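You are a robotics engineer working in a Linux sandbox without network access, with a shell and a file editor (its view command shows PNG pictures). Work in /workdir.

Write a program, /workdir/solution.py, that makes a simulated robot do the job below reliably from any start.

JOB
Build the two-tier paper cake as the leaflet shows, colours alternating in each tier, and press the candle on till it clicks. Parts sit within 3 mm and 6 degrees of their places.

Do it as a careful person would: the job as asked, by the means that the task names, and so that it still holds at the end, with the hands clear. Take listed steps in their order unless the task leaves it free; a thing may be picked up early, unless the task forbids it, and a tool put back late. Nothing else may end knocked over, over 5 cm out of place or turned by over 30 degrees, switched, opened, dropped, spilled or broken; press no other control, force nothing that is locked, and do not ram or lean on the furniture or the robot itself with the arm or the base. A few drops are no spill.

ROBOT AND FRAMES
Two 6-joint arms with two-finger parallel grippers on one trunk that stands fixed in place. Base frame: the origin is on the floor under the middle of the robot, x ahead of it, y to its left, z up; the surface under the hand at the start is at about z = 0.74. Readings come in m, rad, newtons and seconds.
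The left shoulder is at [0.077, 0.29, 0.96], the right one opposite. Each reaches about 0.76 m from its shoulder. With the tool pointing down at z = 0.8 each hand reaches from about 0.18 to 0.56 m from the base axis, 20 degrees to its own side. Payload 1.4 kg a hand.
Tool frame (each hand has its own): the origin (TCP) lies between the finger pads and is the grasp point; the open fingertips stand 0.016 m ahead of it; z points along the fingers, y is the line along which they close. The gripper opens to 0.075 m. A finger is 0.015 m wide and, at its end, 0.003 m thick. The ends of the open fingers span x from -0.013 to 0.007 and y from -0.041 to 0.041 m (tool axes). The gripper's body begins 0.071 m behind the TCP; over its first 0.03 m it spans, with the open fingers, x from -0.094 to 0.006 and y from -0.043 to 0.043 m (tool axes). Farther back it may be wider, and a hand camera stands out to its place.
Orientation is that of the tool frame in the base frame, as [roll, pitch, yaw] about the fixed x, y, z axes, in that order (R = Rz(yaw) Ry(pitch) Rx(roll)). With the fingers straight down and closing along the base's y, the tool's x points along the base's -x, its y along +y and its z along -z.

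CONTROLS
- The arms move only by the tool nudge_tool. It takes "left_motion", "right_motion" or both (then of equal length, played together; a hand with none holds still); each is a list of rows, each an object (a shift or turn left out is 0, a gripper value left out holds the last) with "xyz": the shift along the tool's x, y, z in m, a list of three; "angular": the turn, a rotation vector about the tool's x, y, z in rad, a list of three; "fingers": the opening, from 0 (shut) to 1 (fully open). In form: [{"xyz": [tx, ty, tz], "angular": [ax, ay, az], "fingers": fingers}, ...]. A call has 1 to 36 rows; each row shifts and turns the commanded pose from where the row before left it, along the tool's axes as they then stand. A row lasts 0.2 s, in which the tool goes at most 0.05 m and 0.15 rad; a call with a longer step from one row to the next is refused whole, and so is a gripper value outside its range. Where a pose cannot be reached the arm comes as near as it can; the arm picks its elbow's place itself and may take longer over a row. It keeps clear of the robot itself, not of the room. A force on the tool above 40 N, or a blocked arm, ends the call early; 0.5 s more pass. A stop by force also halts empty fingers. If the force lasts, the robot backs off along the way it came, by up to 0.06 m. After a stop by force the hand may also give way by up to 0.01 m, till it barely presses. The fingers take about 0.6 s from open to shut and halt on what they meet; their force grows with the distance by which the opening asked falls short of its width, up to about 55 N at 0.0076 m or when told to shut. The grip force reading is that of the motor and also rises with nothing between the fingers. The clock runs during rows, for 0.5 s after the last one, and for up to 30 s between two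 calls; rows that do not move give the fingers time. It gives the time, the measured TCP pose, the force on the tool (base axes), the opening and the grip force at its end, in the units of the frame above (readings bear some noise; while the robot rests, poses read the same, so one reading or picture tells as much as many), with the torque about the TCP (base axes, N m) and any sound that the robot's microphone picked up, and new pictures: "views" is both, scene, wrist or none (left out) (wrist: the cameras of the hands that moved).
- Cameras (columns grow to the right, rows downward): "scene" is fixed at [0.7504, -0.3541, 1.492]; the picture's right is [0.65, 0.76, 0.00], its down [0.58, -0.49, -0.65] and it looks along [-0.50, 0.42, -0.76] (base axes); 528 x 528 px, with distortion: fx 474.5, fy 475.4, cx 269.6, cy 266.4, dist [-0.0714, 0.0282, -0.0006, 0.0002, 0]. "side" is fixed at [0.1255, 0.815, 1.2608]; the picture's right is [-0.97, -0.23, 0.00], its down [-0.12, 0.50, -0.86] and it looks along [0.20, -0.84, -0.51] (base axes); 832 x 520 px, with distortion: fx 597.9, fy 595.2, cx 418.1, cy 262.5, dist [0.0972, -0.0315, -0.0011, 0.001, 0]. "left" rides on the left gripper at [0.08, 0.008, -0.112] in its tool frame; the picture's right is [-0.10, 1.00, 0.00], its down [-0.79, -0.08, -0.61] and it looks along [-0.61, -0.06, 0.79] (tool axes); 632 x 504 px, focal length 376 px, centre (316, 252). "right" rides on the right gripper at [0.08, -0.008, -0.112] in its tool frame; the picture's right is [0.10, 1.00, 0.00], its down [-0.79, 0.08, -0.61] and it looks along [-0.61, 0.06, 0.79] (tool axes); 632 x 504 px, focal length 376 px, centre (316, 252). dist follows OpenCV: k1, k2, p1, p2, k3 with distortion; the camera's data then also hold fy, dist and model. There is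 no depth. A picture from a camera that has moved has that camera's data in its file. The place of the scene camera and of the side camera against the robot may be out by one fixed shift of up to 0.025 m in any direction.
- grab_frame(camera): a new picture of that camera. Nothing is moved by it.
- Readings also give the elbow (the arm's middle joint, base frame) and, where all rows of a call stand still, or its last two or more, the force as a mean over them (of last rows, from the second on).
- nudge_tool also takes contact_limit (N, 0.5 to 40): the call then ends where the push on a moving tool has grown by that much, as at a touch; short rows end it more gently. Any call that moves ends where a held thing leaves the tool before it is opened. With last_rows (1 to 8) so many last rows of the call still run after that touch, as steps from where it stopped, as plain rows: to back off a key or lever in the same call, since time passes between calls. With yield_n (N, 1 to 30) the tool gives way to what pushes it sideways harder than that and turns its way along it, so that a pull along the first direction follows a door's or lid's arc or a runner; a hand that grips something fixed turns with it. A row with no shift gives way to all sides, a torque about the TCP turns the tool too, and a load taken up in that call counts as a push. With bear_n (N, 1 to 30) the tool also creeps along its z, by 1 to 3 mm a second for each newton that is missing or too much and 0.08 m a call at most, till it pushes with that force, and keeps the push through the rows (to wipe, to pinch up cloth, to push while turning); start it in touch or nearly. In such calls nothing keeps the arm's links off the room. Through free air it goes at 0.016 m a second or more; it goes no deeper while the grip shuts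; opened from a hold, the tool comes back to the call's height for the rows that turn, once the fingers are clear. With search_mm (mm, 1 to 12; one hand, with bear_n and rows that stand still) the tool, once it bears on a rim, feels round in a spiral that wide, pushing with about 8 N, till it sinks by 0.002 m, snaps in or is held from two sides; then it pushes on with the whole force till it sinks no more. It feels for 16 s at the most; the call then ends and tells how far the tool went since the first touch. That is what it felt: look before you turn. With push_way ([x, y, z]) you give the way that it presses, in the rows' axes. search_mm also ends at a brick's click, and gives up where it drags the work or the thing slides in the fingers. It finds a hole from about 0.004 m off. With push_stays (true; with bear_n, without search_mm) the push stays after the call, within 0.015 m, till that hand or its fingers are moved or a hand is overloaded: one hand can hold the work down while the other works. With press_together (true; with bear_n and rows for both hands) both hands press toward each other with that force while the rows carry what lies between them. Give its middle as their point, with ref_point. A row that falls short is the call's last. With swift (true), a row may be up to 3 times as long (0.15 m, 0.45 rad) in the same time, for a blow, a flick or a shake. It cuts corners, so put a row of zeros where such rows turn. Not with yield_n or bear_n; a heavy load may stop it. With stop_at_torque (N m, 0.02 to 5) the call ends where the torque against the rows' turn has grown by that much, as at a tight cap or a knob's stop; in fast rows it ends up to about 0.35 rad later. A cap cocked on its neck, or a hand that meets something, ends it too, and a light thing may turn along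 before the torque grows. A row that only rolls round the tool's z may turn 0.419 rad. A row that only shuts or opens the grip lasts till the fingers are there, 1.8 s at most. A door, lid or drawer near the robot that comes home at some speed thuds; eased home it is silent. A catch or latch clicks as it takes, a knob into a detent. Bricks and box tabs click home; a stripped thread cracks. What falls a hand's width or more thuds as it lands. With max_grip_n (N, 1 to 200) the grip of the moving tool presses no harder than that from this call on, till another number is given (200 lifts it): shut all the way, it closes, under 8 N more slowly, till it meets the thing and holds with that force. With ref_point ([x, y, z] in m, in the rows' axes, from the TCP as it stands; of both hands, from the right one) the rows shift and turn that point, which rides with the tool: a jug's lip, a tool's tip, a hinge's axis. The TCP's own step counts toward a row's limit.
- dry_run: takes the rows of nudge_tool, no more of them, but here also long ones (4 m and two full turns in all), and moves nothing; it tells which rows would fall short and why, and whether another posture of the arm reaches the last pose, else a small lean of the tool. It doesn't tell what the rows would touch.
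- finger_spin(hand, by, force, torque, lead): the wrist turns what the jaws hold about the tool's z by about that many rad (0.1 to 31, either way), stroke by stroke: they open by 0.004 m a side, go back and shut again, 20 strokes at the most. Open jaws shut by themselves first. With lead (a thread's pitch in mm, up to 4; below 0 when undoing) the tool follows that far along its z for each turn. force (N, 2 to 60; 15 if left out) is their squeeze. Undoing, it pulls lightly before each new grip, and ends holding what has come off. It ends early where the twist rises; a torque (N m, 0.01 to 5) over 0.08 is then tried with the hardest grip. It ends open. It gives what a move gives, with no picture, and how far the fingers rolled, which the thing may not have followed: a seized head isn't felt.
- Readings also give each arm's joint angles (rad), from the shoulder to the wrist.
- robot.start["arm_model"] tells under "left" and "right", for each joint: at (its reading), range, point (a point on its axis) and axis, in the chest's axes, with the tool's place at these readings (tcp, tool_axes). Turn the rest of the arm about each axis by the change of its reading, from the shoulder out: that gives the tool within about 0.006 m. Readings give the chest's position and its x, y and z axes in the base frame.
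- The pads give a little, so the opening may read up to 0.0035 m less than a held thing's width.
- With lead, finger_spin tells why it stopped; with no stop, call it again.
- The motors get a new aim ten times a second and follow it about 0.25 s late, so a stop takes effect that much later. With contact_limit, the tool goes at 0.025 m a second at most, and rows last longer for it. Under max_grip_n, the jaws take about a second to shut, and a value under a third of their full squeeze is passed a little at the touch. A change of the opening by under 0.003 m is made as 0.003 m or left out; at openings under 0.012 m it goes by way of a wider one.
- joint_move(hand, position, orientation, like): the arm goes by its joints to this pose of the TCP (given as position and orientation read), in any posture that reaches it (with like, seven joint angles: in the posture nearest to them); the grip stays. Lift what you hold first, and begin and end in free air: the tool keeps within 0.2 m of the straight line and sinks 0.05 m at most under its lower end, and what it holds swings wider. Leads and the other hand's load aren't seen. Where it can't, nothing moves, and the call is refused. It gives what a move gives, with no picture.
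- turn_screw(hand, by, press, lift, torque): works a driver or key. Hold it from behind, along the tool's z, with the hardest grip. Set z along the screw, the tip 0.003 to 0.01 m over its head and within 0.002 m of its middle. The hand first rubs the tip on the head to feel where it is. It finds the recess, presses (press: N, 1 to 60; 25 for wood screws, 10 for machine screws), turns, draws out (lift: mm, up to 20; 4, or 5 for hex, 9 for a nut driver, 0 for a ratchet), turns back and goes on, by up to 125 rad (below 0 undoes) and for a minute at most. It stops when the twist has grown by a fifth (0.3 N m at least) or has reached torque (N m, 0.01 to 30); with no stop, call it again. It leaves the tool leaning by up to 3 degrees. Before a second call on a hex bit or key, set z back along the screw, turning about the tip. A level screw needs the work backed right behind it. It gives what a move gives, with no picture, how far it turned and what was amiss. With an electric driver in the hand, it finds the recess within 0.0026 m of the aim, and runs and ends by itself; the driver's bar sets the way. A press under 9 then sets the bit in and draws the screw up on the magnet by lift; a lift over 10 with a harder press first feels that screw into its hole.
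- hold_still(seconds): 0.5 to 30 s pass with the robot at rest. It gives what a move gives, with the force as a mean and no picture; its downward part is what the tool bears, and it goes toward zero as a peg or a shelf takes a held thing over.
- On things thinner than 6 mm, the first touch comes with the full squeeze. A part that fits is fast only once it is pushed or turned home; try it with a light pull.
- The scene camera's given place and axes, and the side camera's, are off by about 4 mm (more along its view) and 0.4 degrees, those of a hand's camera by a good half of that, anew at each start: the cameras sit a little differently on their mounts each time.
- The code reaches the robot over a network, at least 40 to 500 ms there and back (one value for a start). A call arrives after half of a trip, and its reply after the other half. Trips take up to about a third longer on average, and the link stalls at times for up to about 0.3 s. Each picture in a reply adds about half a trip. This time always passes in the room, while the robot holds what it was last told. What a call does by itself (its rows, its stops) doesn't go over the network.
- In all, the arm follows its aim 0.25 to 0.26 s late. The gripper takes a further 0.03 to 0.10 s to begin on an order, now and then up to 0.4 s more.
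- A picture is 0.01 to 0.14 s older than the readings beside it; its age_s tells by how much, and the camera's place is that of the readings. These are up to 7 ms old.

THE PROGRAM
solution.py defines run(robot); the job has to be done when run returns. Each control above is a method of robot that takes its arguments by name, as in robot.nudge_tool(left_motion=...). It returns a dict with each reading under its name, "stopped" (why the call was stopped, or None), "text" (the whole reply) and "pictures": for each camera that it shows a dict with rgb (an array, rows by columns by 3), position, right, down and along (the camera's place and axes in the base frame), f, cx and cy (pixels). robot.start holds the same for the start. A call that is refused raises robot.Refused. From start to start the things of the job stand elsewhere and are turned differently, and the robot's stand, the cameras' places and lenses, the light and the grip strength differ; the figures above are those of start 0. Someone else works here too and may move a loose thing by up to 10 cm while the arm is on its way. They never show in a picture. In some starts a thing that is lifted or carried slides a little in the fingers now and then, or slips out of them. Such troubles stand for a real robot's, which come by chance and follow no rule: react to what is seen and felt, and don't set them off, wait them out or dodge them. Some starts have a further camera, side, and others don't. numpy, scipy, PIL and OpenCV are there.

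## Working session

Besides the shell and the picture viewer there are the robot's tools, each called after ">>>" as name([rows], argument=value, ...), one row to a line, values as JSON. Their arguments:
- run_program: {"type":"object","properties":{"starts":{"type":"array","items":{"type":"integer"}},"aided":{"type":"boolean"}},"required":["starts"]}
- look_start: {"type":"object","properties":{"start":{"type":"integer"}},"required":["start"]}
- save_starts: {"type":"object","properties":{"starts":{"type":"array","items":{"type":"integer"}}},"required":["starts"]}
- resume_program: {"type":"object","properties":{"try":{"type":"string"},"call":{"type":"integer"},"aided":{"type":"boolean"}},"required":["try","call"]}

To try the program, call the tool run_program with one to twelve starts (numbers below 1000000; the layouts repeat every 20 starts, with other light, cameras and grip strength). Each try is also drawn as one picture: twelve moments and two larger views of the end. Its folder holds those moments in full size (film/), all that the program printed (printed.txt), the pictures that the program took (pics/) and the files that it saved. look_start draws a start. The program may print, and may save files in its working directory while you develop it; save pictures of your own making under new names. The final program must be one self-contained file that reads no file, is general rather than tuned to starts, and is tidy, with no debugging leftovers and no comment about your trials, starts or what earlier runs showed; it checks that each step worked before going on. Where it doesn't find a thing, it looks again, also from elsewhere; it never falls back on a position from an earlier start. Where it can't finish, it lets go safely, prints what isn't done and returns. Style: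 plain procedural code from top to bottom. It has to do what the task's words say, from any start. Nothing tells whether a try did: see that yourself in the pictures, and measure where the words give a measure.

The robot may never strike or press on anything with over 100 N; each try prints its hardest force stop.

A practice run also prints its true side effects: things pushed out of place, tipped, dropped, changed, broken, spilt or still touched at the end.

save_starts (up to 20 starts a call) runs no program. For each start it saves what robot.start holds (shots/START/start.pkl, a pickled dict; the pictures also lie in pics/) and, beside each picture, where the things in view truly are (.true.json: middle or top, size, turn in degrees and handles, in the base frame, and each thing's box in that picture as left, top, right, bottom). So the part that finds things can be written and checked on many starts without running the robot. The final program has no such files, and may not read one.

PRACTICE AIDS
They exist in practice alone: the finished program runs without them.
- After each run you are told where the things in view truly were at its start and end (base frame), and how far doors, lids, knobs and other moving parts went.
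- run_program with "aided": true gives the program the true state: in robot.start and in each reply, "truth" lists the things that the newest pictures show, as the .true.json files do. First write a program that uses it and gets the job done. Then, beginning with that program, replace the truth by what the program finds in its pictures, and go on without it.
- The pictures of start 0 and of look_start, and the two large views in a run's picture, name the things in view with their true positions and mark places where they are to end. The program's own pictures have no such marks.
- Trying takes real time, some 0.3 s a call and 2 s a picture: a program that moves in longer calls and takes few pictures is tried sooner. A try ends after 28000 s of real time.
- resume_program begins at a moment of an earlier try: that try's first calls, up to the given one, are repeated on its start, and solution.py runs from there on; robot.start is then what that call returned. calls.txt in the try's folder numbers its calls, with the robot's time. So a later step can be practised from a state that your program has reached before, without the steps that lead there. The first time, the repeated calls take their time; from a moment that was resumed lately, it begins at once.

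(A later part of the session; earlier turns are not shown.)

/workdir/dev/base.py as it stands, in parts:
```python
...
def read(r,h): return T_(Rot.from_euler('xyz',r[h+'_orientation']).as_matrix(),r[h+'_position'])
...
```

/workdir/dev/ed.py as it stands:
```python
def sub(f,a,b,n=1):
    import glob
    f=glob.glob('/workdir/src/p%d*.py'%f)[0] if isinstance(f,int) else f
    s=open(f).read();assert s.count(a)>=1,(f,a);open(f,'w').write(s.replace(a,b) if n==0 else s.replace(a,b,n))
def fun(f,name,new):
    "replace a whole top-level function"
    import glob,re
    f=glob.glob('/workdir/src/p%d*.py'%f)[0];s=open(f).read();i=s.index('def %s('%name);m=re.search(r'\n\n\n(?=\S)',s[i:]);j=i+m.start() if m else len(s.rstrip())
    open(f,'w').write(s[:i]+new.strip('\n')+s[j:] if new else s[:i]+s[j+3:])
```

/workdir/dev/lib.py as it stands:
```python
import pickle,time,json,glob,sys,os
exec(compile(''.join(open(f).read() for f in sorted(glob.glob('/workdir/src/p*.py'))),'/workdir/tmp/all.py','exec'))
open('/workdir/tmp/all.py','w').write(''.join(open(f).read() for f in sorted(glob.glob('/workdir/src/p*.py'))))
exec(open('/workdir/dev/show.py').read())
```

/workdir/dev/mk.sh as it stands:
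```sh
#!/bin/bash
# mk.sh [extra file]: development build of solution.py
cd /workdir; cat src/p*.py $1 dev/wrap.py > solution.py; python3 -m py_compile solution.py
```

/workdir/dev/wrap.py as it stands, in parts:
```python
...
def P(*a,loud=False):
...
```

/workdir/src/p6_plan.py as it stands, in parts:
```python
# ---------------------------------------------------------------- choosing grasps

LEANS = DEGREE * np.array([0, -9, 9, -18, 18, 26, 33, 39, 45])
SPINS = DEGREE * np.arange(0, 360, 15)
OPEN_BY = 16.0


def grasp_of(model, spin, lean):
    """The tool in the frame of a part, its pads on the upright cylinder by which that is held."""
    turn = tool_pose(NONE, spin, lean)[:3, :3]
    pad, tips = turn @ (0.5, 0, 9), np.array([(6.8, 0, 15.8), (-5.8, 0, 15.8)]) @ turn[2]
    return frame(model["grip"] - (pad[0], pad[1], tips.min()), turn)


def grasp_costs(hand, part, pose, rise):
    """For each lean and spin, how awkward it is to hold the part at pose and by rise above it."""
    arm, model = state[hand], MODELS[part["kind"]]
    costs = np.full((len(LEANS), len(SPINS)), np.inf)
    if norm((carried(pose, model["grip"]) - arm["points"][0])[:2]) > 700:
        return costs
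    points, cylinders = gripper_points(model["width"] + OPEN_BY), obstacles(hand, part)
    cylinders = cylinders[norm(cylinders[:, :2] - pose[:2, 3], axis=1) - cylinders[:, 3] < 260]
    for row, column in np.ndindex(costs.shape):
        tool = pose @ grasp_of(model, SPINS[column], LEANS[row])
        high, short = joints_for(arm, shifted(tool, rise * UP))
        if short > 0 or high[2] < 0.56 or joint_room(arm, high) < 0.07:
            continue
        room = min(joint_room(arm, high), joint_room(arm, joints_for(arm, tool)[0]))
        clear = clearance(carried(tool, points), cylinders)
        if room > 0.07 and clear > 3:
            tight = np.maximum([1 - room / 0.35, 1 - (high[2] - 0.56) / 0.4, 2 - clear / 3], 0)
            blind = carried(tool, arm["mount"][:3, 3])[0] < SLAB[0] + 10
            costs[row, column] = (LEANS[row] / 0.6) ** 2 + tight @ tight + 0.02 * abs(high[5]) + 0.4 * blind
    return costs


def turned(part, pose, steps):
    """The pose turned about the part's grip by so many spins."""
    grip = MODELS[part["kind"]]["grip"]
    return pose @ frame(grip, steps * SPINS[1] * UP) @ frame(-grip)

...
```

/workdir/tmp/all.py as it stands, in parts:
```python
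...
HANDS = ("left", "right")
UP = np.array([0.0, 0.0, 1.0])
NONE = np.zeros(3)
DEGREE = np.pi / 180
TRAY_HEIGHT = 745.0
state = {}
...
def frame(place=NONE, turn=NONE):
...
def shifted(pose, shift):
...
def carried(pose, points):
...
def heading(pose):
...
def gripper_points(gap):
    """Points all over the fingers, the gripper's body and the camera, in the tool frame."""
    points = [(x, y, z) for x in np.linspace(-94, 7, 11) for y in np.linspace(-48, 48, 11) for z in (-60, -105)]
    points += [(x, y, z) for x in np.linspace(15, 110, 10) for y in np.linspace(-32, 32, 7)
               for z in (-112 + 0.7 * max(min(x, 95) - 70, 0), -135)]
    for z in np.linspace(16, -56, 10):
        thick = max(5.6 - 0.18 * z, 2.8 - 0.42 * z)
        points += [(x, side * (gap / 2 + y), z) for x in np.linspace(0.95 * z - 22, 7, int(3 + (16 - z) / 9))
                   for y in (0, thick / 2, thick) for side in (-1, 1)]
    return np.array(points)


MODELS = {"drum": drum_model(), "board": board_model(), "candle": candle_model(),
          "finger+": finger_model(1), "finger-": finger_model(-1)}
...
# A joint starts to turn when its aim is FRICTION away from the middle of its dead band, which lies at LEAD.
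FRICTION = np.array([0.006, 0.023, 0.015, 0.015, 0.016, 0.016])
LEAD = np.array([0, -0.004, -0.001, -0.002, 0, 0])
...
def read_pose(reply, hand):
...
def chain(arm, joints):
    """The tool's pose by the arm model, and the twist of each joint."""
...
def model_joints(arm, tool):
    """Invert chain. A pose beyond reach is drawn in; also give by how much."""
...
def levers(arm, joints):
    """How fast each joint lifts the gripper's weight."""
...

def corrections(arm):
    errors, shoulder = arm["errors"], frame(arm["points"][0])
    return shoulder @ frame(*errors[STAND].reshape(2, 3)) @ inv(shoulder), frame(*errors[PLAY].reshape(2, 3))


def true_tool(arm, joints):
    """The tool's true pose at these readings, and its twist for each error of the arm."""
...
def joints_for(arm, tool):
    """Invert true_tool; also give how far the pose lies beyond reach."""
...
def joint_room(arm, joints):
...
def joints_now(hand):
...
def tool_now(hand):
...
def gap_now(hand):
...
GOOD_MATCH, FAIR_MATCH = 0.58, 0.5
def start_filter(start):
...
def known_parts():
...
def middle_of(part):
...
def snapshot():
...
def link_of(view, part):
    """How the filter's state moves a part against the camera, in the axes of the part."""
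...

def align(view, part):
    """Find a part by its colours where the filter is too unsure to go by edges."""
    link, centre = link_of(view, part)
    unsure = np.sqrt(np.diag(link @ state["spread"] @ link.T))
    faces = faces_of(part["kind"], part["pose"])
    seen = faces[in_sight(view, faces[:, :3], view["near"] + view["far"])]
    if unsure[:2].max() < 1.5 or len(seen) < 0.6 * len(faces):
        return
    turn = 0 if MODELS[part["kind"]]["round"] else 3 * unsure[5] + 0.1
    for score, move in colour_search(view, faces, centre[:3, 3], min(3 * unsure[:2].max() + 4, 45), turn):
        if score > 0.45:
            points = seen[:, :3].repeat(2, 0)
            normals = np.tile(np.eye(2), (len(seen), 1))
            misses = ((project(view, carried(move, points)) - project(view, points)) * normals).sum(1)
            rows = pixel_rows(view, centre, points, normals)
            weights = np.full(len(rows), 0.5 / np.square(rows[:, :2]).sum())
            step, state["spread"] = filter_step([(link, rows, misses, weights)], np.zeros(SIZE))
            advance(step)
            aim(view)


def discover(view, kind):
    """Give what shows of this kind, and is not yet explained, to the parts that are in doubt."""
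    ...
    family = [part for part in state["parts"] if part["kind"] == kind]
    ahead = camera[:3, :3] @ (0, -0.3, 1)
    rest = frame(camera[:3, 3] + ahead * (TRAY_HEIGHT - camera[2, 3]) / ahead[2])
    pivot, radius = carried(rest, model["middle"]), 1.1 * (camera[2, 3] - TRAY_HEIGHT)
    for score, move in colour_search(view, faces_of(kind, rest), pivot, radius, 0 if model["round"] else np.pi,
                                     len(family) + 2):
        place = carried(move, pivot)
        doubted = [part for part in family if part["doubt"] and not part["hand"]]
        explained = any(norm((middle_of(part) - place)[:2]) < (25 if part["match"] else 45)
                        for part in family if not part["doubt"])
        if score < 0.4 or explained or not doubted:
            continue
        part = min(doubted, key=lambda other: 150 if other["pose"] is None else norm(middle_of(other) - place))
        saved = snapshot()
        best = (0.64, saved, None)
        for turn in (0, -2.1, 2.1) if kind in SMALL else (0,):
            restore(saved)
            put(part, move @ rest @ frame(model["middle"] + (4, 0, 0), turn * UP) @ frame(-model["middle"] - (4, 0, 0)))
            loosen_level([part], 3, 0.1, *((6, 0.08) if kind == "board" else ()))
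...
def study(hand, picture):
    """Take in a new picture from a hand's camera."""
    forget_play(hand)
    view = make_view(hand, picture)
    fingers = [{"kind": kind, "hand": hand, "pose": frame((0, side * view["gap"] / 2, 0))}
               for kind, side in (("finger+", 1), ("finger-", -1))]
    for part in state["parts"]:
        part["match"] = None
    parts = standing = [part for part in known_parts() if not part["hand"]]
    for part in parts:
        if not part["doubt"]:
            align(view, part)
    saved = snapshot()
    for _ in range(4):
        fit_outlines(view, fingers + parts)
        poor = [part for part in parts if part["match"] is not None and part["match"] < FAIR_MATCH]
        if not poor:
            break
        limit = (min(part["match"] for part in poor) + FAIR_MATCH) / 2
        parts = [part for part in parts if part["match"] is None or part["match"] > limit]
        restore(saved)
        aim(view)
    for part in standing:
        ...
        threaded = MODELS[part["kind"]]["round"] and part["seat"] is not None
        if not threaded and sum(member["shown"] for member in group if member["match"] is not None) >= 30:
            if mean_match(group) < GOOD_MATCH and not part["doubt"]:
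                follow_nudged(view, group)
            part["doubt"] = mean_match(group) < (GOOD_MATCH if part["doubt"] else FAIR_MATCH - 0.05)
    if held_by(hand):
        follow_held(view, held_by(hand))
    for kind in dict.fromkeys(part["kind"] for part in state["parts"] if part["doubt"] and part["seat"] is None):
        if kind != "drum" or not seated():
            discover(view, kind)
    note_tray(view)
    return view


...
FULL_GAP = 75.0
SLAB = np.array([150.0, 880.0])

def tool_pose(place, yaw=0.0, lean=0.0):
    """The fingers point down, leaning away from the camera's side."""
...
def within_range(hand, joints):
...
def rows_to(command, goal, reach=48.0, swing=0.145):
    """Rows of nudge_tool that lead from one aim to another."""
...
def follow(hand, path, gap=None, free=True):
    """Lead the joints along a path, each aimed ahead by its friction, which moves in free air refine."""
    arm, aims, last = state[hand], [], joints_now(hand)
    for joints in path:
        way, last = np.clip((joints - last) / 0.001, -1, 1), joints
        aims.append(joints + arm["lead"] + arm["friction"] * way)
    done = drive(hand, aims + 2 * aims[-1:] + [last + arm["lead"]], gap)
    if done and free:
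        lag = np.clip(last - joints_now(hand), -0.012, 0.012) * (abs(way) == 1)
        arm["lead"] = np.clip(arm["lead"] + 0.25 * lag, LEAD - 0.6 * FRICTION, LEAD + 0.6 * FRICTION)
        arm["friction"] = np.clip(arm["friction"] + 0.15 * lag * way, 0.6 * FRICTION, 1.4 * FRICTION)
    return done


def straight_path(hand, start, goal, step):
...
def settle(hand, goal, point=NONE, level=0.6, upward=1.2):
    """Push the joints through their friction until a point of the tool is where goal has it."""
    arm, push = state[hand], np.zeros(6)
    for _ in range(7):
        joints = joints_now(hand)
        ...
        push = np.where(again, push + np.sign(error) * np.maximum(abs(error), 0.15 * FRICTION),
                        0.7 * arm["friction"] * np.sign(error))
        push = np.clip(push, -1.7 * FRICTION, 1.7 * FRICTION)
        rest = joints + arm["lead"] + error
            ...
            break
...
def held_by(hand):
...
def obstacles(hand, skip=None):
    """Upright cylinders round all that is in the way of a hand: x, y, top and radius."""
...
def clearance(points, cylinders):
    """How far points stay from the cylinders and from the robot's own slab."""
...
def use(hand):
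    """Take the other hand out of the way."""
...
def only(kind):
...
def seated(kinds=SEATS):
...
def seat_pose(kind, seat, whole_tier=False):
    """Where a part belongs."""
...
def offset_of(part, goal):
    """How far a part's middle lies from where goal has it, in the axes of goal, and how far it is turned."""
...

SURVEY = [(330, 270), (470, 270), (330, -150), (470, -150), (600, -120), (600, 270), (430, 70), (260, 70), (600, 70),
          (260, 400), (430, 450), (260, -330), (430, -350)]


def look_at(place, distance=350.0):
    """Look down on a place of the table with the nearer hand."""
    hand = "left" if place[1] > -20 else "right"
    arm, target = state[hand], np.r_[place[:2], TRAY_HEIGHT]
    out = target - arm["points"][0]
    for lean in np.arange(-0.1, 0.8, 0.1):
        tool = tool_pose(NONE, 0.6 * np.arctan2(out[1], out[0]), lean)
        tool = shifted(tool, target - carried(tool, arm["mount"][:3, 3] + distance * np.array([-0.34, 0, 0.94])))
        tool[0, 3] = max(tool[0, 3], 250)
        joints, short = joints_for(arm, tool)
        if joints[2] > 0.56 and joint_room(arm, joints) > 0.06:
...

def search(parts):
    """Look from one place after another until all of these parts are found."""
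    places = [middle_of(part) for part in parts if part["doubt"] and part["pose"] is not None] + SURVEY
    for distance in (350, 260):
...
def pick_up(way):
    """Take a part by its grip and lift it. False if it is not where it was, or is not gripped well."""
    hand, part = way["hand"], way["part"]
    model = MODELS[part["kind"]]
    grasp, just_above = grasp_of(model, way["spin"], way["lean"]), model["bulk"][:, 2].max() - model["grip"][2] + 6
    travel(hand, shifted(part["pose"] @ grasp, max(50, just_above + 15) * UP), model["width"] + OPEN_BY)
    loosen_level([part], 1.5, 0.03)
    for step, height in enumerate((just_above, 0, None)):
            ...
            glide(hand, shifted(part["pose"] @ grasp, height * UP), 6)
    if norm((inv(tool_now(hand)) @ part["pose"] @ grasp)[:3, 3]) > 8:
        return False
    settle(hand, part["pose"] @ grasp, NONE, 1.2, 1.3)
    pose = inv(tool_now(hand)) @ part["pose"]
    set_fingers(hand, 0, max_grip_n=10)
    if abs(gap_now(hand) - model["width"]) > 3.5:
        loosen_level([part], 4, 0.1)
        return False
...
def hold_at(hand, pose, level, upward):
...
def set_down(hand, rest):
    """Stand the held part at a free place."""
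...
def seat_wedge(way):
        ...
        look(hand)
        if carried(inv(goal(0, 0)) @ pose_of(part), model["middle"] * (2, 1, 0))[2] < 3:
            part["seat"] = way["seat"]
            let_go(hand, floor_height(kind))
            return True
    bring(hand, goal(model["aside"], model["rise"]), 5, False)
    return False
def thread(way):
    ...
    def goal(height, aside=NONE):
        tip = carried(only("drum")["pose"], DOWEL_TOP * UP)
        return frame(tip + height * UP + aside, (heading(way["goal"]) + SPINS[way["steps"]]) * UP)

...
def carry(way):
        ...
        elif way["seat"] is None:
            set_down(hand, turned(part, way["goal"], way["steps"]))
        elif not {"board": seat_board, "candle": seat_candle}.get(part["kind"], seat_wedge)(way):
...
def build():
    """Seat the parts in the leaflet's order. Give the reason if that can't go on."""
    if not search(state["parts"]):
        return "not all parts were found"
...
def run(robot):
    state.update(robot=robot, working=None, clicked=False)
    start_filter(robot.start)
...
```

```bash
cd /workdir && cat > dev/t_keep.py <<'E'
exec(open('/workdir/dev/lib.py').read())
from scipy.optimize import minimize
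D,arm=pickle.load(open('runs/016_start0/keep.pkl','rb'))
T=np.array([d[1] for d in D]);y=np.array(['meet' in d[3] for d in D])
def dist(P,box): 
    d=np.stack([P[...,0]-box[0],np.maximum(P[...,2]-box[1],box[2]-P[...,2]),P[...,1]-box[3]],-1);return norm(np.maximum(d,0),axis=-1)+np.minimum(d.max(-1),0)
G=gripper_points(35);Pw=np.einsum('nij,kj->nki',T[:,:3,:3],G)+T[:,None,:3,3]
c=(Pw[...,::2]-SLAB).max(2).min(1)
print('mine: meet',np.percentile(c[y],[0,10,50,90,99,100]),'free',np.percentile(c[~y],[0,1,10,50]))
rng=np.random.default_rng(0)
def f(x,ret=False):
    S=x[4:].reshape(-1,4);P=np.einsum('nij,kj->nki',T[:,:3,:3],S[:,:3])+T[:,None,:3,3];d=(dist(P,x[:4])-S[:,3]).min(1)
    if ret: return d
    return np.logaddexp(0,np.where(y,d,-d)/3).sum()+1e-3*((x-x0)**2).sum()
for S0 in ([[0,0,0,50],[80,0,-110,40]],[[0,0,0,40],[0,0,-100,60],[80,0,-110,40]],[[0,0,0,40],[0,0,-100,60],[80,0,-110,40],[-60,0,-90,50]],[[0,0,0,40],[0,0,-50,50],[0,0,-150,60],[80,0,-110,40],[-60,0,-90,50]]):
    x0=np.r_[150,880,830,450,np.ravel(S0)];best=min((minimize(f,x0+rng.normal(size=len(x0))*8,method='BFGS') for _ in range(3)),key=lambda r:r.fun);d=f(best.x,True)
    print(round(best.fun),best.x[:4].round(),best.x[4:].reshape(-1,4).round().tolist(),'wrong',((d<0)!=y).sum(),'worst',d[y].max().round(),d[~y].min().round())
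E
OMP_NUM_THREADS=1 python3 dev/t_keep.py
```

```text
mine: meet [-108.96  -54.86  -16.36   11.74   32.89   42.71] free [-45.31 -23.65   4.17  34.65]
280 [102. 855. 843. 390.] [[-20.0, 1.0, -72.0, 126.0], [91.0, 5.0, -121.0, 39.0]] wrong 62 worst 33.0 -54.0
212 [137. 880. 834. 422.] [[1.0, 6.0, -25.0, 55.0], [-29.0, -2.0, -100.0, 92.0], [73.0, -1.0, -131.0, 17.0]] wrong 55 worst 31.0 -34.0
197 [135. 885. 831. 417.] [[5.0, 10.0, -24.0, 51.0], [-20.0, -20.0, -81.0, 73.0], [72.0, 13.0, -129.0, 21.0], [-38.0, 9.0, -123.0, 94.0]] wrong 56 worst 31.0 -25.0
198 [137. 882. 830. 419.] [[5.0, 10.0, -21.0, 50.0], [-16.0, -18.0, -70.0, 67.0], [0.0, -0.0, -150.0, 60.0], [76.0, 10.0, -119.0, 17.0], [-38.0, 5.0, -119.0, 94.0]] wrong 57 worst 32.0 -27.0
```

```bash
cd /workdir && cat >> dev/t_keep.py <<'E'
import re
for i in np.argsort(-(np.where(y,d,-d)))[:32]:
    R=T[i,:3,:3];yaw=np.arctan2(-R[0,1],R[1,1]);lean=np.arcsin(-R[2,0]);print(y[i],'d %.0f'%d[i],T[i,:3,3].round(),'yaw %.0f lean %.0f'%(yaw/DEGREE,lean/DEGREE),D[i][0],re.findall(r'row [\d, ]+ \(|short by [\d.]+',D[i][3]),D[i][2])
E
sed -i 's/^for S0 in (.*/for S0 in ([[0,0,0,40],[0,0,-100,60],[80,0,-110,40],[-60,0,-90,50]],):/' dev/t_keep.py; OMP_NUM_THREADS=1 python3 dev/t_keep.py
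```

```text
mine: meet [-108.96  -54.86  -16.36   11.74   32.89   42.71] free [-45.31 -23.65   4.17  34.65]
194 [122. 884. 832. 409.] [[5.0, 9.0, -29.0, 64.0], [-30.0, 32.0, -102.0, 82.0], [82.0, 10.0, -130.0, 23.0], [-26.0, -25.0, -95.0, 87.0]] wrong 53 worst 28.0 -30.0
False d -30 [156.  40. 884.] yaw -143 lean -40 [ 1.62  0.58  1.79  1.27  2.09 -0.75] [] 4
True d 28 [207. 227. 927.] yaw -31 lean 45 [ 0.38 -1.14  2.72  0.78  1.46 -0.11] ['row 3 (', 'short by 0.061'] 3
True d 22 [186. 306. 921.] yaw 110 lean -16 [-0.74 -0.51  2.51  1.25  1.32  1.16] ['row 4 (', 'short by 0.01'] 4
True d 22 [253. 185. 793.] yaw -147 lean 9 [ 0.61  0.11  2.52  0.57  1.43 -1.95] ['row 3 (', 'short by 0.005'] 3
False d -21 [215. -12. 844.] yaw 170 lean -16 [ 1.34  0.28  2.16  0.59  1.82 -1.99] [] 4
True d 19 [210. 245. 890.] yaw 5 lean 13 [ 0.34 -0.45  2.52  0.87  1.67  0.42] ['row 3 (', 'short by 0.004'] 3
False d -19 [181. 421. 879.] yaw 14 lean 32 [-0.99 -0.69  2.72  0.68  1.2  -0.66] [] 2
True d 19 [181. 315. 900.] yaw -86 lean -13 [ 0.48 -0.43  2.54  1.15  1.77 -1.01] ['row 3 (', 'short by 0.007'] 3
True d 18 [264. 108. 798.] yaw -144 lean -2 [ 0.93  0.29  2.29  0.56  1.6  -1.57] ['row 3 (', 'short by 0.012'] 3
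True d 17 [187. 457. 872.] yaw -49 lean 4 [-0.74 -0.19  2.43  0.91  1.5  -1.58] ['row 2 (', 'short by 0.007'] 2
False d -17 [161. 176. 896.] yaw -9 lean 17 [ 0.92 -0.51  2.52  0.91  1.78  0.74] [] 3
False d -16 [165. 263. 883.] yaw 68 lean -39 [-0.53  0.09  2.5   1.13  1.17  0.53] [] 3
False d -15 [160. 179. 886.] yaw -17 lean -1 [ 0.75 -0.21  2.4   0.97  1.56  0.44] [] 3
True d 14 [223. 283. 853.] yaw 3 lean 30 [ 0.16 -0.73  2.84  0.53  1.67  0.18] ['row 2 (', 'short by 0.056'] 2
True d 13 [171. 308. 926.] yaw 67 lean 21 [ 0.08 -0.73  2.49  1.27  1.91  1.23] ['row 4 (', 'short by 0.018'] 4
False d -12 [180. 366. 880.] yaw 131 lean -28 [-1.29 -0.19  2.59  1.01  1.17  0.94] [] 4
False d -11 [177.  49. 830.] yaw 7 lean -8 [0.93 0.33 2.11 0.77 1.45 1.05] [] 3
True d 11 [192. 371. 887.] yaw 153 lean -7 [-0.92 -0.56  2.62  1.06  1.46  1.75] ['row 5 (', 'short by 0.017'] 5
False d -10 [160. 461. 852.] yaw 99 lean 5 [-1.1  -0.12  2.46  0.73  1.63  0.62] [] 4
True d 10 [199. 269. 865.] yaw 2 lean -1 [ 0.16 -0.21  2.49  0.89  1.57  0.19] ['row 3 (', 'short by 0.02'] 3
True d 8 [199. 315. 860.] yaw 22 lean -4 [-0.19 -0.16  2.48  0.88  1.56  0.2 ] ['row 3 (', 'short by 0.016'] 3
True d 8 [181. 255. 911.] yaw 134 lean -29 [-0.8  -0.95  2.78  1.33  1.07  1.53] ['row 5 (', 'short by 0.076'] 5
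True d 7 [179. 334. 927.] yaw 54 lean 44 [ 0.46 -0.89  2.6   1.27  2.33  1.35] ['row 4 (', 'short by 0.011'] 4
False d -7 [227. 435. 806.] yaw 89 lean 42 [-0.34 -0.11  2.79  0.16  2.24  1.11] [] 4
True d 7 [170. 221. 912.] yaw -28 lean 11 [ 0.61 -0.54  2.47  1.03  1.59  0.12] ['row 3 (', 'short by 0.034'] 3
False d -6 [179. 393. 865.] yaw 4 lean -8 [-0.48 -0.07  2.4   0.94  1.63 -0.4 ] [] 2
False d -6 [171. 328. 900.] yaw 49 lean 10 [-0.32 -0.62  2.55  1.07  1.66  0.53] [] 3
False d -6 [212. 173. 864.] yaw -90 lean -31 [ 1.03  0.42  2.04  1.16  1.84 -0.48] [] 3
True d 5 [159. 325. 905.] yaw -87 lean -12 [ 0.48 -0.57  2.58  1.24  1.76 -1.03] ['row 3 (', 'short by 0.029'] 3
False d -5 [235.  45. 784.] yaw -79 lean 37 [ 0.87  0.21  2.6  -0.25  1.27 -0.42] [] 3
True d 5 [255.  18. 785.] yaw -157 lean -5 [ 1.14  0.51  2.04  0.59  1.66 -1.61] ['row 3 (', 'short by 0.029'] 3
True d 4 [248. 249. 816.] yaw 104 lean -14 [-0.17 -0.1   2.71  0.51  1.33  1.64] ['row 4 (', 'short by 0.004'] 4
```

```bash
cd /workdir && cat > dev/t_fr.py <<'E'
exec(open('/workdir/dev/lib.py').read())
ALL=[]
for d in sum((sorted(glob.glob('/workdir/runs/%s*'%a)) for a in sys.argv[1:]),[]):
    L=pickle.load(open(d+'/log.pkl','rb'));state.clear();start_filter(L[0][2]);C={};D={h:[] for h in HANDS};Q={}
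    for name,kw,rep in L[1:]:
        if name=='joint_move':
            h=kw['hand'];C[h]=frame(np.array(kw['position'])*1e3,Rotation.from_euler('xyz',kw['orientation']).as_matrix())
        if name=='nudge_tool':
            h='left' if 'left_motion' in kw else 'right'
            if h not in C: continue
            if rep['stopped'] or 'out of' in rep['text']: C.pop(h);continue
            A=[];arm=state[h]
            for row in kw[h+'_motion']: C[h]=C[h]@frame(np.array(row.get('xyz',NONE))*1e3,np.array(row.get('angular',NONE),float));A.append(model_joints(arm,C[h])[0])
            T=read_pose(rep,h);q=model_joints(arm,T)[0]
            if len(A)>5 and norm(A[-2]-A[-4])<1e-6 and norm(A[-1]-A[-2])>1e-3 and T[2,3]>818:
                way=np.sign(A[-2]-A[-1])*(abs(A[-2]-A[-1])>.55*FRICTION)*(abs(q-Q.get(h,q))>.01)
                D[h].append(np.r_[A[-2]-q,way,levers(arm,q),q])
            Q[h]=q
    for h in HANDS:
        e=np.array(D[h])
        if len(e)<25: continue
        out=''
        for i in (0,1,2,3,4):
            k=e[:,6+i]!=0;w=e[k,6+i];lv=abs(e[k,12+i])/1e3-[0,.3,.25,.05,0][i];A=np.c_[w,np.ones(k.sum()),w*lv,lv][:,:4 if i in(1,2) else 2];x=np.linalg.lstsq(A,e[k,i],rcond=None)[0]
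            out+=' | %s sd%.1f'%((1e3*x).round().astype(int),1e3*(A@x-e[k,i]).std())
            if i==1: ALL+=list(np.c_[w,lv,e[k,i]])
        print(d[-8:],h[0],len(e),out)
A=np.array(ALL)
for w in (1,-1):
    print(w,[(round(a,2),int(1e3*np.mean(s)),round(1e3*np.std(s),1)) for a in np.arange(-.2,.25,.05) for s in [A[(A[:,0]==w)&(abs(A[:,1]-a)<.025),2]] if len(s)>3])
E
OMP_NUM_THREADS=1 python3 dev/t_fr.py 014 015
```

```text
_start10 l 105  | [9 0] sd3.9 | [ 20 -11  35  16] sd5.2 | [  17   -1   57 -121] sd8.2 | [14  2] sd5.3 | [7 7] sd5.4
_start10 r 26  | [12 -3] sd2.5 | [17 -4 58 -9] sd5.1 | [ 14   3  17 -25] sd7.5 | [10 -3] sd7.6 | [15  0] sd0.0
4_start4 l 86  | [8 0] sd1.4 | [ 19  -1  48 -12] sd3.9 | [15 -3 -4 36] sd5.0 | [15  1] sd3.9 | [10  1] sd0.0
4_start4 r 48  | [10 -1] sd3.4 | [19 -3 43 22] sd4.4 | [  14   -6   15 -146] sd6.8 | [15  1] sd4.7 | [15  5] sd4.2
5_start0 l 66  | [ 7 -1] sd1.4 | [18 -4 34 10] sd3.9 | [ 13  -5 -50 -66] sd5.3 | [12  1] sd3.8 | [ 6 -6] sd0.0
5_start1 l 124  | [11 -5] sd4.3 | [ 20  -3  36 -66] sd8.6 | [ 14  10 -58 383] sd11.7 | [ 14 -10] sd9.8 | [12 -3] sd3.1
_start13 l 93  | [11  1] sd2.1 | [ 19  -5  42 -19] sd5.6 | [14 -1 10 53] sd6.6 | [16 -1] sd6.5 | [13  3] sd0.5
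_start13 r 28  | [10  2] sd1.8 | [18 -3 38 13] sd4.8 | [16 -5 71 -5] sd5.1 | [14  3] sd5.0 | [6 6] sd0.0
_start19 l 93  | [6 2] sd2.8 | [21 -3 33 10] sd6.6 | [ 17 -14 -29 -68] sd11.3 | [17  9] sd7.1 | [11  2] sd1.7
_start19 r 45  | [8 0] sd1.2 | [ 20  -2  40 -11] sd5.4 | [17 -3 39  5] sd8.2 | [15 -3] sd6.8 | [11  2] sd2.0
5_start2 l 81  | [9 1] sd2.1 | [24 -5 10  2] sd5.3 | [ 18  -2  39 -23] sd8.1 | [12 -2] sd5.6 | [11  3] sd3.1
5_start2 r 43  | [8 0] sd1.4 | [19  0 34 -7] sd4.7 | [ 12  -4  29 -56] sd9.5 | [16  1] sd7.1 | [14  0] sd0.5
5_start3 l 109  | [ 7 -1] sd1.8 | [18 -1 46 14] sd5.2 | [ 14  -8  -3 -49] sd8.3 | [14  3] sd5.6 | [10  0] sd0.8
5_start3 r 28  | [9 0] sd1.6 | [ 17  -3  47 -14] sd5.3 | [  16   -1 -103  -30] sd8.9 | [14 -1] sd6.5 | [ 7 -7] sd0.0
1 [(np.float64(-0.1), 9, np.float64(5.8)), (np.float64(-0.05), 11, np.float64(3.7)), (np.float64(-0.0), 15, np.float64(6.1)), (np.float64(0.05), 16, np.float64(5.1)), (np.float64(0.1), 18, np.float64(6.1)), (np.float64(0.15), 21, np.float64(6.7)), (np.float64(0.2), 23, np.float64(9.0))]
-1 [(np.float64(-0.1), -18, np.float64(6.8)), (np.float64(-0.05), -18, np.float64(4.1)), (np.float64(-0.0), -24, np.float64(5.0)), (np.float64(0.05), -25, np.float64(7.3)), (np.float64(0.1), -27, np.float64(8.0)), (np.float64(0.15), -29, np.float64(7.0)), (np.float64(0.2), -30, np.float64(9.3))]
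```

```bash
cd /workdir && python3 - <<'E'
exec(open('/workdir/dev/ed.py').read())
# models
sub(2,'for z in (-60, -105)]','for z in (-71, -105)]')
sub(2,'for z in np.linspace(16, -56, 10):','for z in np.linspace(16, -68, 11):')
# arms
sub(3,'FRICTION = np.array([0.006, 0.023, 0.015, 0.015, 0.016, 0.016])','FRICTION = np.array([0.008, 0.019, 0.015, 0.015, 0.013, 0.016])')
sub(3,'''def corrections(arm):''','''def friction_at(arm, joints):
    """The shoulder's friction grows with its load."""
    return arm["friction"] * (1, 0.37 + abs(levers(arm, joints)[1]) / 475, 1, 1, 1, 1)


def corrections(arm):''')
# motion
sub(5,'SLAB = np.array([150.0, 880.0])','SLAB = np.array([145.0, 880.0])')
sub(5,'aims.append(joints + arm["lead"] + arm["friction"] * way)','aims.append(joints + arm["lead"] + friction_at(arm, joints) * way)')
sub(5,'''0.7 * arm["friction"] * np.sign(error))
        push = np.clip(push, -1.7 * FRICTION, 1.7 * FRICTION)''','''0.7 * friction_at(arm, joints) * np.sign(error))
        push = np.clip(push, -2.2 * FRICTION, 2.2 * FRICTION)''')
fun(5,'travel','''
def passes(hand, path):
    """Ask the robot whether its arm would stay clear of its own body along a path of joints."""
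    arm, rows, command, last = state[hand], [], state[hand]["command"], joints_now(hand)
    for joints in path:
        for step in np.linspace(last, joints, int(abs(joints - last).max() / 0.8) + 2)[1:]:
            goal = chain(arm, step)[0]
            rows += rows_to(command, goal, 1000, 3)
            command = goal
        last = joints
    return "meet" not in state["robot"].dry_run(**{hand + "_motion": rows})["text"]


def route(hand, goal, points, bulge):
    """Joints that lead up, across and down to goal, as low as all that stands between allows."""
    arm, start, cylinders = state[hand], tool_now(hand), obstacles(hand)
    for height in max(start[2, 3], goal[2, 3]) + np.arange(0, 200, 10):
        tops = [shifted(pose, (bulge * (pose[0, 3] < 320), 0, height - pose[2, 3])) for pose in (start, goal)]
        a, b = (within_range(hand, joints_for(arm, pose)[0]) for pose in tops)
        count = int(max(norm(tops[0] - tops[1]) / 24, abs(b - a).max() / 0.085)) + 2
        across = [a + (b - a) * share for share in (1 - np.cos(np.linspace(0, np.pi, count + 1)[1:])) / 2]
        if all(clearance(carried(true_tool(arm, joints)[0], points), cylinders) > 16 for joints in across):
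            break
    corners = [shifted(pose, (height - pose[2, 3]) * UP) for pose in (start, goal)]
    legs = [(start, corners[0]), (corners[0], tops[0]), (tops[1], corners[1]), (corners[1], goal)]
    paths = [straight_path(hand, *leg, 15) if norm(leg[0] - leg[1]) > 1 else [] for leg in legs]
    return paths[0] + paths[1] + across + paths[2] + paths[3]


def travel(hand, goal, gap=None):
    """Go to goal over all obstacles, swinging wide where the robot's own body is in the way."""
    held, points = held_by(hand), gripper_points(gap or gap_now(hand))
    if held:
        points = np.vstack([points, carried(held["pose"], MODELS[held["kind"]]["edges"][::2, :3])])
    for bulge in (0, 40, 90):
        path = route(hand, goal, points, bulge)
        inner = [joints for joints in path[3:-2] if chain(state[hand], joints)[0][0, 3] < 320]
        if not inner or passes(hand, path[3:-2:len(path) // 20 + 1]):
            break
    return follow(hand, path, gap)
''')

open('src/p6_plan.py','w').write('''# ---------------------------------------------------------------- choosing grasps

LEANS = DEGREE * np.array([-33, -26, -18, -9, 0, 9, 18, 26, 33, 39, 45])
SPINS = DEGREE * np.arange(0, 360, 15)
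OPEN_BY = 16.0
# Balls round the hand, as the robot keeps them from its slab: place in the tool frame and radius.
HAND_BALLS = np.array([(0, 0, -25, 48), (-30, 0, -100, 85)])


def grasp_of(model, spin, lean):
    """The tool in the frame of a part, its pads on the upright cylinder by which that is held."""
    turn = tool_pose(NONE, spin, lean)[:3, :3]
    pad, tips = turn @ (0.5, 0, 9), np.array([(6.8, 0, 15.8), (-5.8, 0, 15.8)]) @ turn[2]
    return frame(model["grip"] - (pad[0], pad[1], tips.min()), turn)


def hover_of(tool, rise):
    """The tool drawn back to where its camera sees what lies at the grasp."""
    return shifted(tool, np.r_[-min(rise, 50) * tool[:2, 2], rise])


def grasp_costs(hand, part, pose, rise):
    """For each lean and spin, how awkward it is to hold the part at pose and by rise above it."""
    arm, model = state[hand], MODELS[part["kind"]]
    costs = np.full((len(LEANS), len(SPINS)), np.inf)
    if norm((carried(pose, model["grip"]) - arm["points"][0])[:2]) > 700:
        return costs
    points, cylinders = gripper_points(model["width"] + OPEN_BY), obstacles(hand, part)
    cylinders = cylinders[norm(cylinders[:, :2] - pose[:2, 3], axis=1) - cylinders[:, 3] < 260]
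    for row, column in np.ndindex(costs.shape):
        tool = pose @ grasp_of(model, SPINS[column], LEANS[row])
        high, short = joints_for(arm, shifted(tool, rise * UP))
        if short > 0 or high[2] < 0.56 or joint_room(arm, high) < 0.07:
            continue
        low = joints_for(arm, tool)[0]
        room, clear = min(joint_room(arm, high), joint_room(arm, low)), clearance(carried(tool, points), cylinders)
        if room > 0.07 and clear > 4:
            balls = carried(tool, HAND_BALLS[:, :3])[:, ::2]
            from_slab = (norm(np.maximum(balls - SLAB, 0), axis=1) - HAND_BALLS[:, 3]).min()
            blind = carried(tool, arm["mount"][:3, 3])[0] < SLAB[0] + 10
            tight = np.maximum([1 - room / 0.35, 1 - (high[2] - 0.56) / 0.4, 2 - clear / 5,
                                1 - from_slab / 15, (low[2] - 2.35) / 0.2], 0)
            costs[row, column] = (LEANS[row] / 0.6) ** 2 + tight @ tight + 0.02 * abs(high[5]) + 0.4 * blind
    return costs


def turned(part, pose, steps):
    """The pose turned about the part's grip by so many spins."""
    grip = MODELS[part["kind"]]["grip"]
    return pose @ frame(grip, steps * SPINS[1] * UP) @ frame(-grip)


def best_way(hand, part, there, goal, here, seat=None):
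    """The cheapest single grasp, given its costs there at the part and here at goal. A round part may turn."""
    turns = range(len(SPINS) if MODELS[part["kind"]]["round"] else 1)
    costs = np.array([there + np.roll(here, -steps, 1) for steps in turns])
    steps, row, column = np.unravel_index(costs.argmin(), costs.shape)
    goal = turned(part, goal, steps)
    return {"cost": costs.min() + 0.3 * (hand != state["working"]), "hand": hand, "part": part, "seat": seat,
            "source": part["pose"], "goal": goal, "spin": SPINS[column], "lean": LEANS[row],
            "ends": [(part["pose"], there, row, column), (goal, here, row, (column + steps) % len(SPINS))]}


def cheapest(ways):
    return min(ways, key=lambda way: way["cost"])


def allowed(way):
    """Ask the robot about both ends of a carry that lie near it, and strike out a grasp that it refuses."""
    hand, grasp = way["hand"], grasp_of(MODELS[way["part"]["kind"]], way["spin"], way["lean"])
    for pose, costs, row, column in way["ends"]:
        tool = pose @ grasp
        if tool[0, 3] < 330:
            use(hand)
            poses = [shifted(start, (110 * (start[0, 3] < 330), 0, 60)) for start in (tool_now(hand), tool)]
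            poses += [shifted(tool, shift) for shift in ((-4, 0, 70), (-6, 0, 35), (-6, 0, -4))]
            if not passes(hand, [within_range(hand, joints_for(state[hand], pose)[0]) for pose in poses]):
                costs[max(row - 1, 0):row + 2, (column + np.arange(-1, 2)) % len(SPINS)] += 0.3
                costs[row, column] = np.inf
                return False
    return True


def free_spots(part):
    """A few places on the tray, handy for both arms, with room for the part whichever way it is turned."""
    model, cylinders, tray = MODELS[part["kind"]], obstacles(None, part)[1:], state["tray"].astype(np.float32)
    radius = norm(model["edges"][:, :2] - model["middle"][:2], axis=1).max()
    shoulders = np.array([state[hand]["points"][0, :2] for hand in HANDS])
    spots = [np.array([x, y, TRAY_HEIGHT]) for x in range(260, 660, 10) for y in range(-350, 480, 10)
             if cv2.pointPolygonTest(tray, (x, y), True) > radius + 2]
    chosen = []
    for spot in sorted(spots, key=lambda place: abs(norm(place[:2] - shoulders, axis=1) - 370).max()):
        if clearance(spot[None], cylinders) > radius + 6 and all(norm(spot - other) > 70 for other in chosen):
            chosen.append(spot)
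    return chosen[:3]


def stopovers(part):
    """Poses in which the part could stand for a while, each with the costs of the grasps there."""
    model = MODELS[part["kind"]]
    rests = [frame(spot, (heading(part["pose"]) + spin) * UP) @ frame(-model["middle"] * (1, 1, 0))
             for spot in free_spots(part) for spin in SPINS[::24 if model["round"] else 3]]
    return [(rest, {hand: grasp_costs(hand, part, rest, 50) for hand in HANDS}) for rest in rests]


def relay(part, there, rest, costs, goal, here):
    """The best way to set a part down at rest, counting what it costs to take it on from there."""
    way = cheapest(best_way(hand, part, there[hand], rest, costs[hand]) for hand in HANDS)
    onward = cheapest(best_way(hand, part, costs[hand], goal, here[hand]) for hand in HANDS)
    return {**way, "cost": way["cost"] + onward["cost"] + 2}


def plan(parts, seats):
    """The next carry of one of these like parts: to a seat or, if no grasp suits that, to a free spot."""
    kind, stops = parts[0]["kind"], {}
    model, goals = MODELS[kind], [seat_pose(kind, seat) for seat in seats]
    there = [{hand: grasp_costs(hand, part, part["pose"], 50) + part["failed"][hand] for hand in HANDS}
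             for part in parts]
    here = [{hand: grasp_costs(hand, parts[0], goal @ frame((model["aside"] / 2, 0, 0)), model["rise"])
             for hand in HANDS} for goal in goals]
    for _ in range(150):
        direct = [[cheapest(best_way(hand, part, costs[hand], goal, here[j][hand], seats[j]) for hand in HANDS)
                   for j, goal in enumerate(goals)] for part, costs in zip(parts, there)]
        table = np.array([[min(way["cost"], 12) for way in row] for row in direct])
        pairs = list(zip(*linear_sum_assignment(table)))
        ways = [direct[i][j] for i, j in pairs]
        if cheapest(ways)["cost"] > 3.5:
            for i, j in pairs:
                stops[i] = stops.get(i) or stopovers(parts[i])
                ways += [relay(parts[i], there[i], rest, costs, goals[j], here[j]) for rest, costs in stops[i]]
        way = cheapest(ways)
        if way["cost"] == np.inf:
            break
        if allowed(way):
            return way
    return None


''')

# vision: bootstrap on the drum, and no look-alike is matched while it could be taken for another
sub(4,'''def align(view, part):
    """Find a part by its colours where the filter is too unsure to go by edges."""
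    link, centre = link_of(view, part)
    unsure = np.sqrt(np.diag(link @ state["spread"] @ link.T))
''','''def unsure_of(view, part):
    link = link_of(view, part)[0]
    return np.sqrt(((link @ state["spread"]) * link).sum(1))


def mistakable(view, part):
    """Whether the camera's place against a wedge is so unsure that a like one could be taken for it."""
    return not MODELS[part["kind"]]["round"] and unsure_of(view, part)[:2].max() > 12


def align(view, part):
    """Find a part by its colours where the filter is too unsure to go by edges."""
    (link, centre), unsure = link_of(view, part), unsure_of(view, part)
''')
sub(4,'min(3 * unsure[:2].max() + 4, 45), turn)','3 * unsure[:2].max() + 4, turn)')
sub(4,'''        explained = any(norm((middle_of(part) - place)[:2]) < (25 if part["match"] else 45)
                        for part in family if not part["doubt"])''','''        explained = any(norm((middle_of(part) - place)[:2])
                        < (25 if part["match"] else 30 + 3 * unsure_of(view, part)[:2].max())
                        for part in family if not part["doubt"])''')
sub(4,'''    parts = standing = [part for part in known_parts() if not part["hand"]]
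    for part in parts:
        if not part["doubt"]:
            align(view, part)
    saved = snapshot()
''','''    standing = [part for part in known_parts() if not part["hand"]]
    for part in sorted(standing, key=lambda other: unsure_of(view, other)[:2].max()):
        if not part["doubt"] and not mistakable(view, part):
            align(view, part)
    parts = standing = [part for part in standing if not mistakable(view, part)]
    saved = snapshot()
''')
sub(4,'''        if kind != "drum" or not seated():
            discover(view, kind)''','''        if not seated() if kind == "drum" else state["linked"]:
            discover(view, kind)''')
sub(7,'''def look_at(place, distance=350.0):
    """Look down on a place of the table with the nearer hand."""
    hand = "left" if place[1] > -20 else "right"
''','''def look_at(place, distance=350.0, hand=None, twist=0.0):
    """Look down on a place of the table, with the nearer hand if none is named."""
    hand = hand or ("left" if place[1] > -20 else "right")
''')
sub(7,'0.6 * np.arctan2(out[1], out[0]), lean)','0.6 * np.arctan2(out[1], out[0]) + twist, lean)')
sub(7,'''        tool[0, 3] = max(tool[0, 3], 250)
''','''        tool[0, 3] = max(tool[0, 3], 250)
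''')
sub(7,'''def search(parts):''','''def link_arms():
    """Show the drum to each hand from two sides: it has no look-alike, so it ties their views together."""
    drum = only("drum")
    for hand in HANDS[::-1]:
        views = 0
        for place, twist in zip(MIDDLE + SURVEY, 8 * [0.4, -0.4]):
            look_at(place if drum["doubt"] else middle_of(drum), 330, hand, twist)
            views += (drum["match"] or 0) > GOOD_MATCH
            if views == 2:
                break
        else:
            return False
    state["linked"] = True
    return True


def search(parts):''')
sub(7,'''SURVEY = [(330, 270), (470, 270), (330, -150), (470, -150), (600, -120), (600, 270), (430, 70), (260, 70), (600, 70),
          (260, 400), (430, 450), (260, -330), (430, -350)]''','''MIDDLE = [(410, 80), (540, 80), (280, 80)]
SURVEY = [(330, 270), (470, 270), (330, -150), (470, -150), (600, -120), (600, 270),
          (260, 400), (430, 450), (260, -330), (430, -350)]''')
sub(7,'''part["pose"] is not None] + SURVEY''','''part["pose"] is not None] + MIDDLE[:1] + SURVEY + MIDDLE''')
sub(7,'''    if not search(state["parts"]):''','''    if not (link_arms() and search(state["parts"])):''')
sub(7,'working=None, clicked=False)','working=None, linked=False, clicked=False)')
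sub(7,'''    travel(hand, shifted(part["pose"] @ grasp, max(50, just_above + 15) * UP), model["width"] + OPEN_BY)
''','''    travel(hand, hover_of(part["pose"] @ grasp, max(50, just_above + 15)), model["width"] + OPEN_BY)
''')
sub(7,'''    if norm((inv(tool_now(hand)) @ part["pose"] @ grasp)[:3, 3]) > 8:
        return False
    settle(hand, part["pose"] @ grasp, NONE, 1.2, 1.3)
    pose = inv(tool_now(hand)) @ part["pose"]
''','''    settle(hand, part["pose"] @ grasp, NONE, 1.2, 1.3)
    pose = inv(tool_now(hand)) @ part["pose"]
    if norm((pose @ grasp)[:3, 3]) > 4.5:
        return False
''')
sub(7,'(heading(way["goal"]) + SPINS[way["steps"]]) * UP','heading(way["goal"]) * UP')
sub(7,'set_down(hand, turned(part, way["goal"], way["steps"]))','set_down(hand, way["goal"])')
sub(7,'''    hand, part = way["hand"], way["part"]
    try:
''','''    hand, part = way["hand"], way["part"]
    use(hand)
    try:
''')
sub(7,'''[2] < 3:
            part["seat"] = way["seat"]
''','''[2] < 3:
            if norm(offset_of(part, goal(0, 0))[0][:2]) > 0.9:
                hold_at(hand, goal(0, 0), 0.5, 2)
            part["seat"] = way["seat"]
''')
E
bash dev/mk.sh
```

```text
(no output)
```

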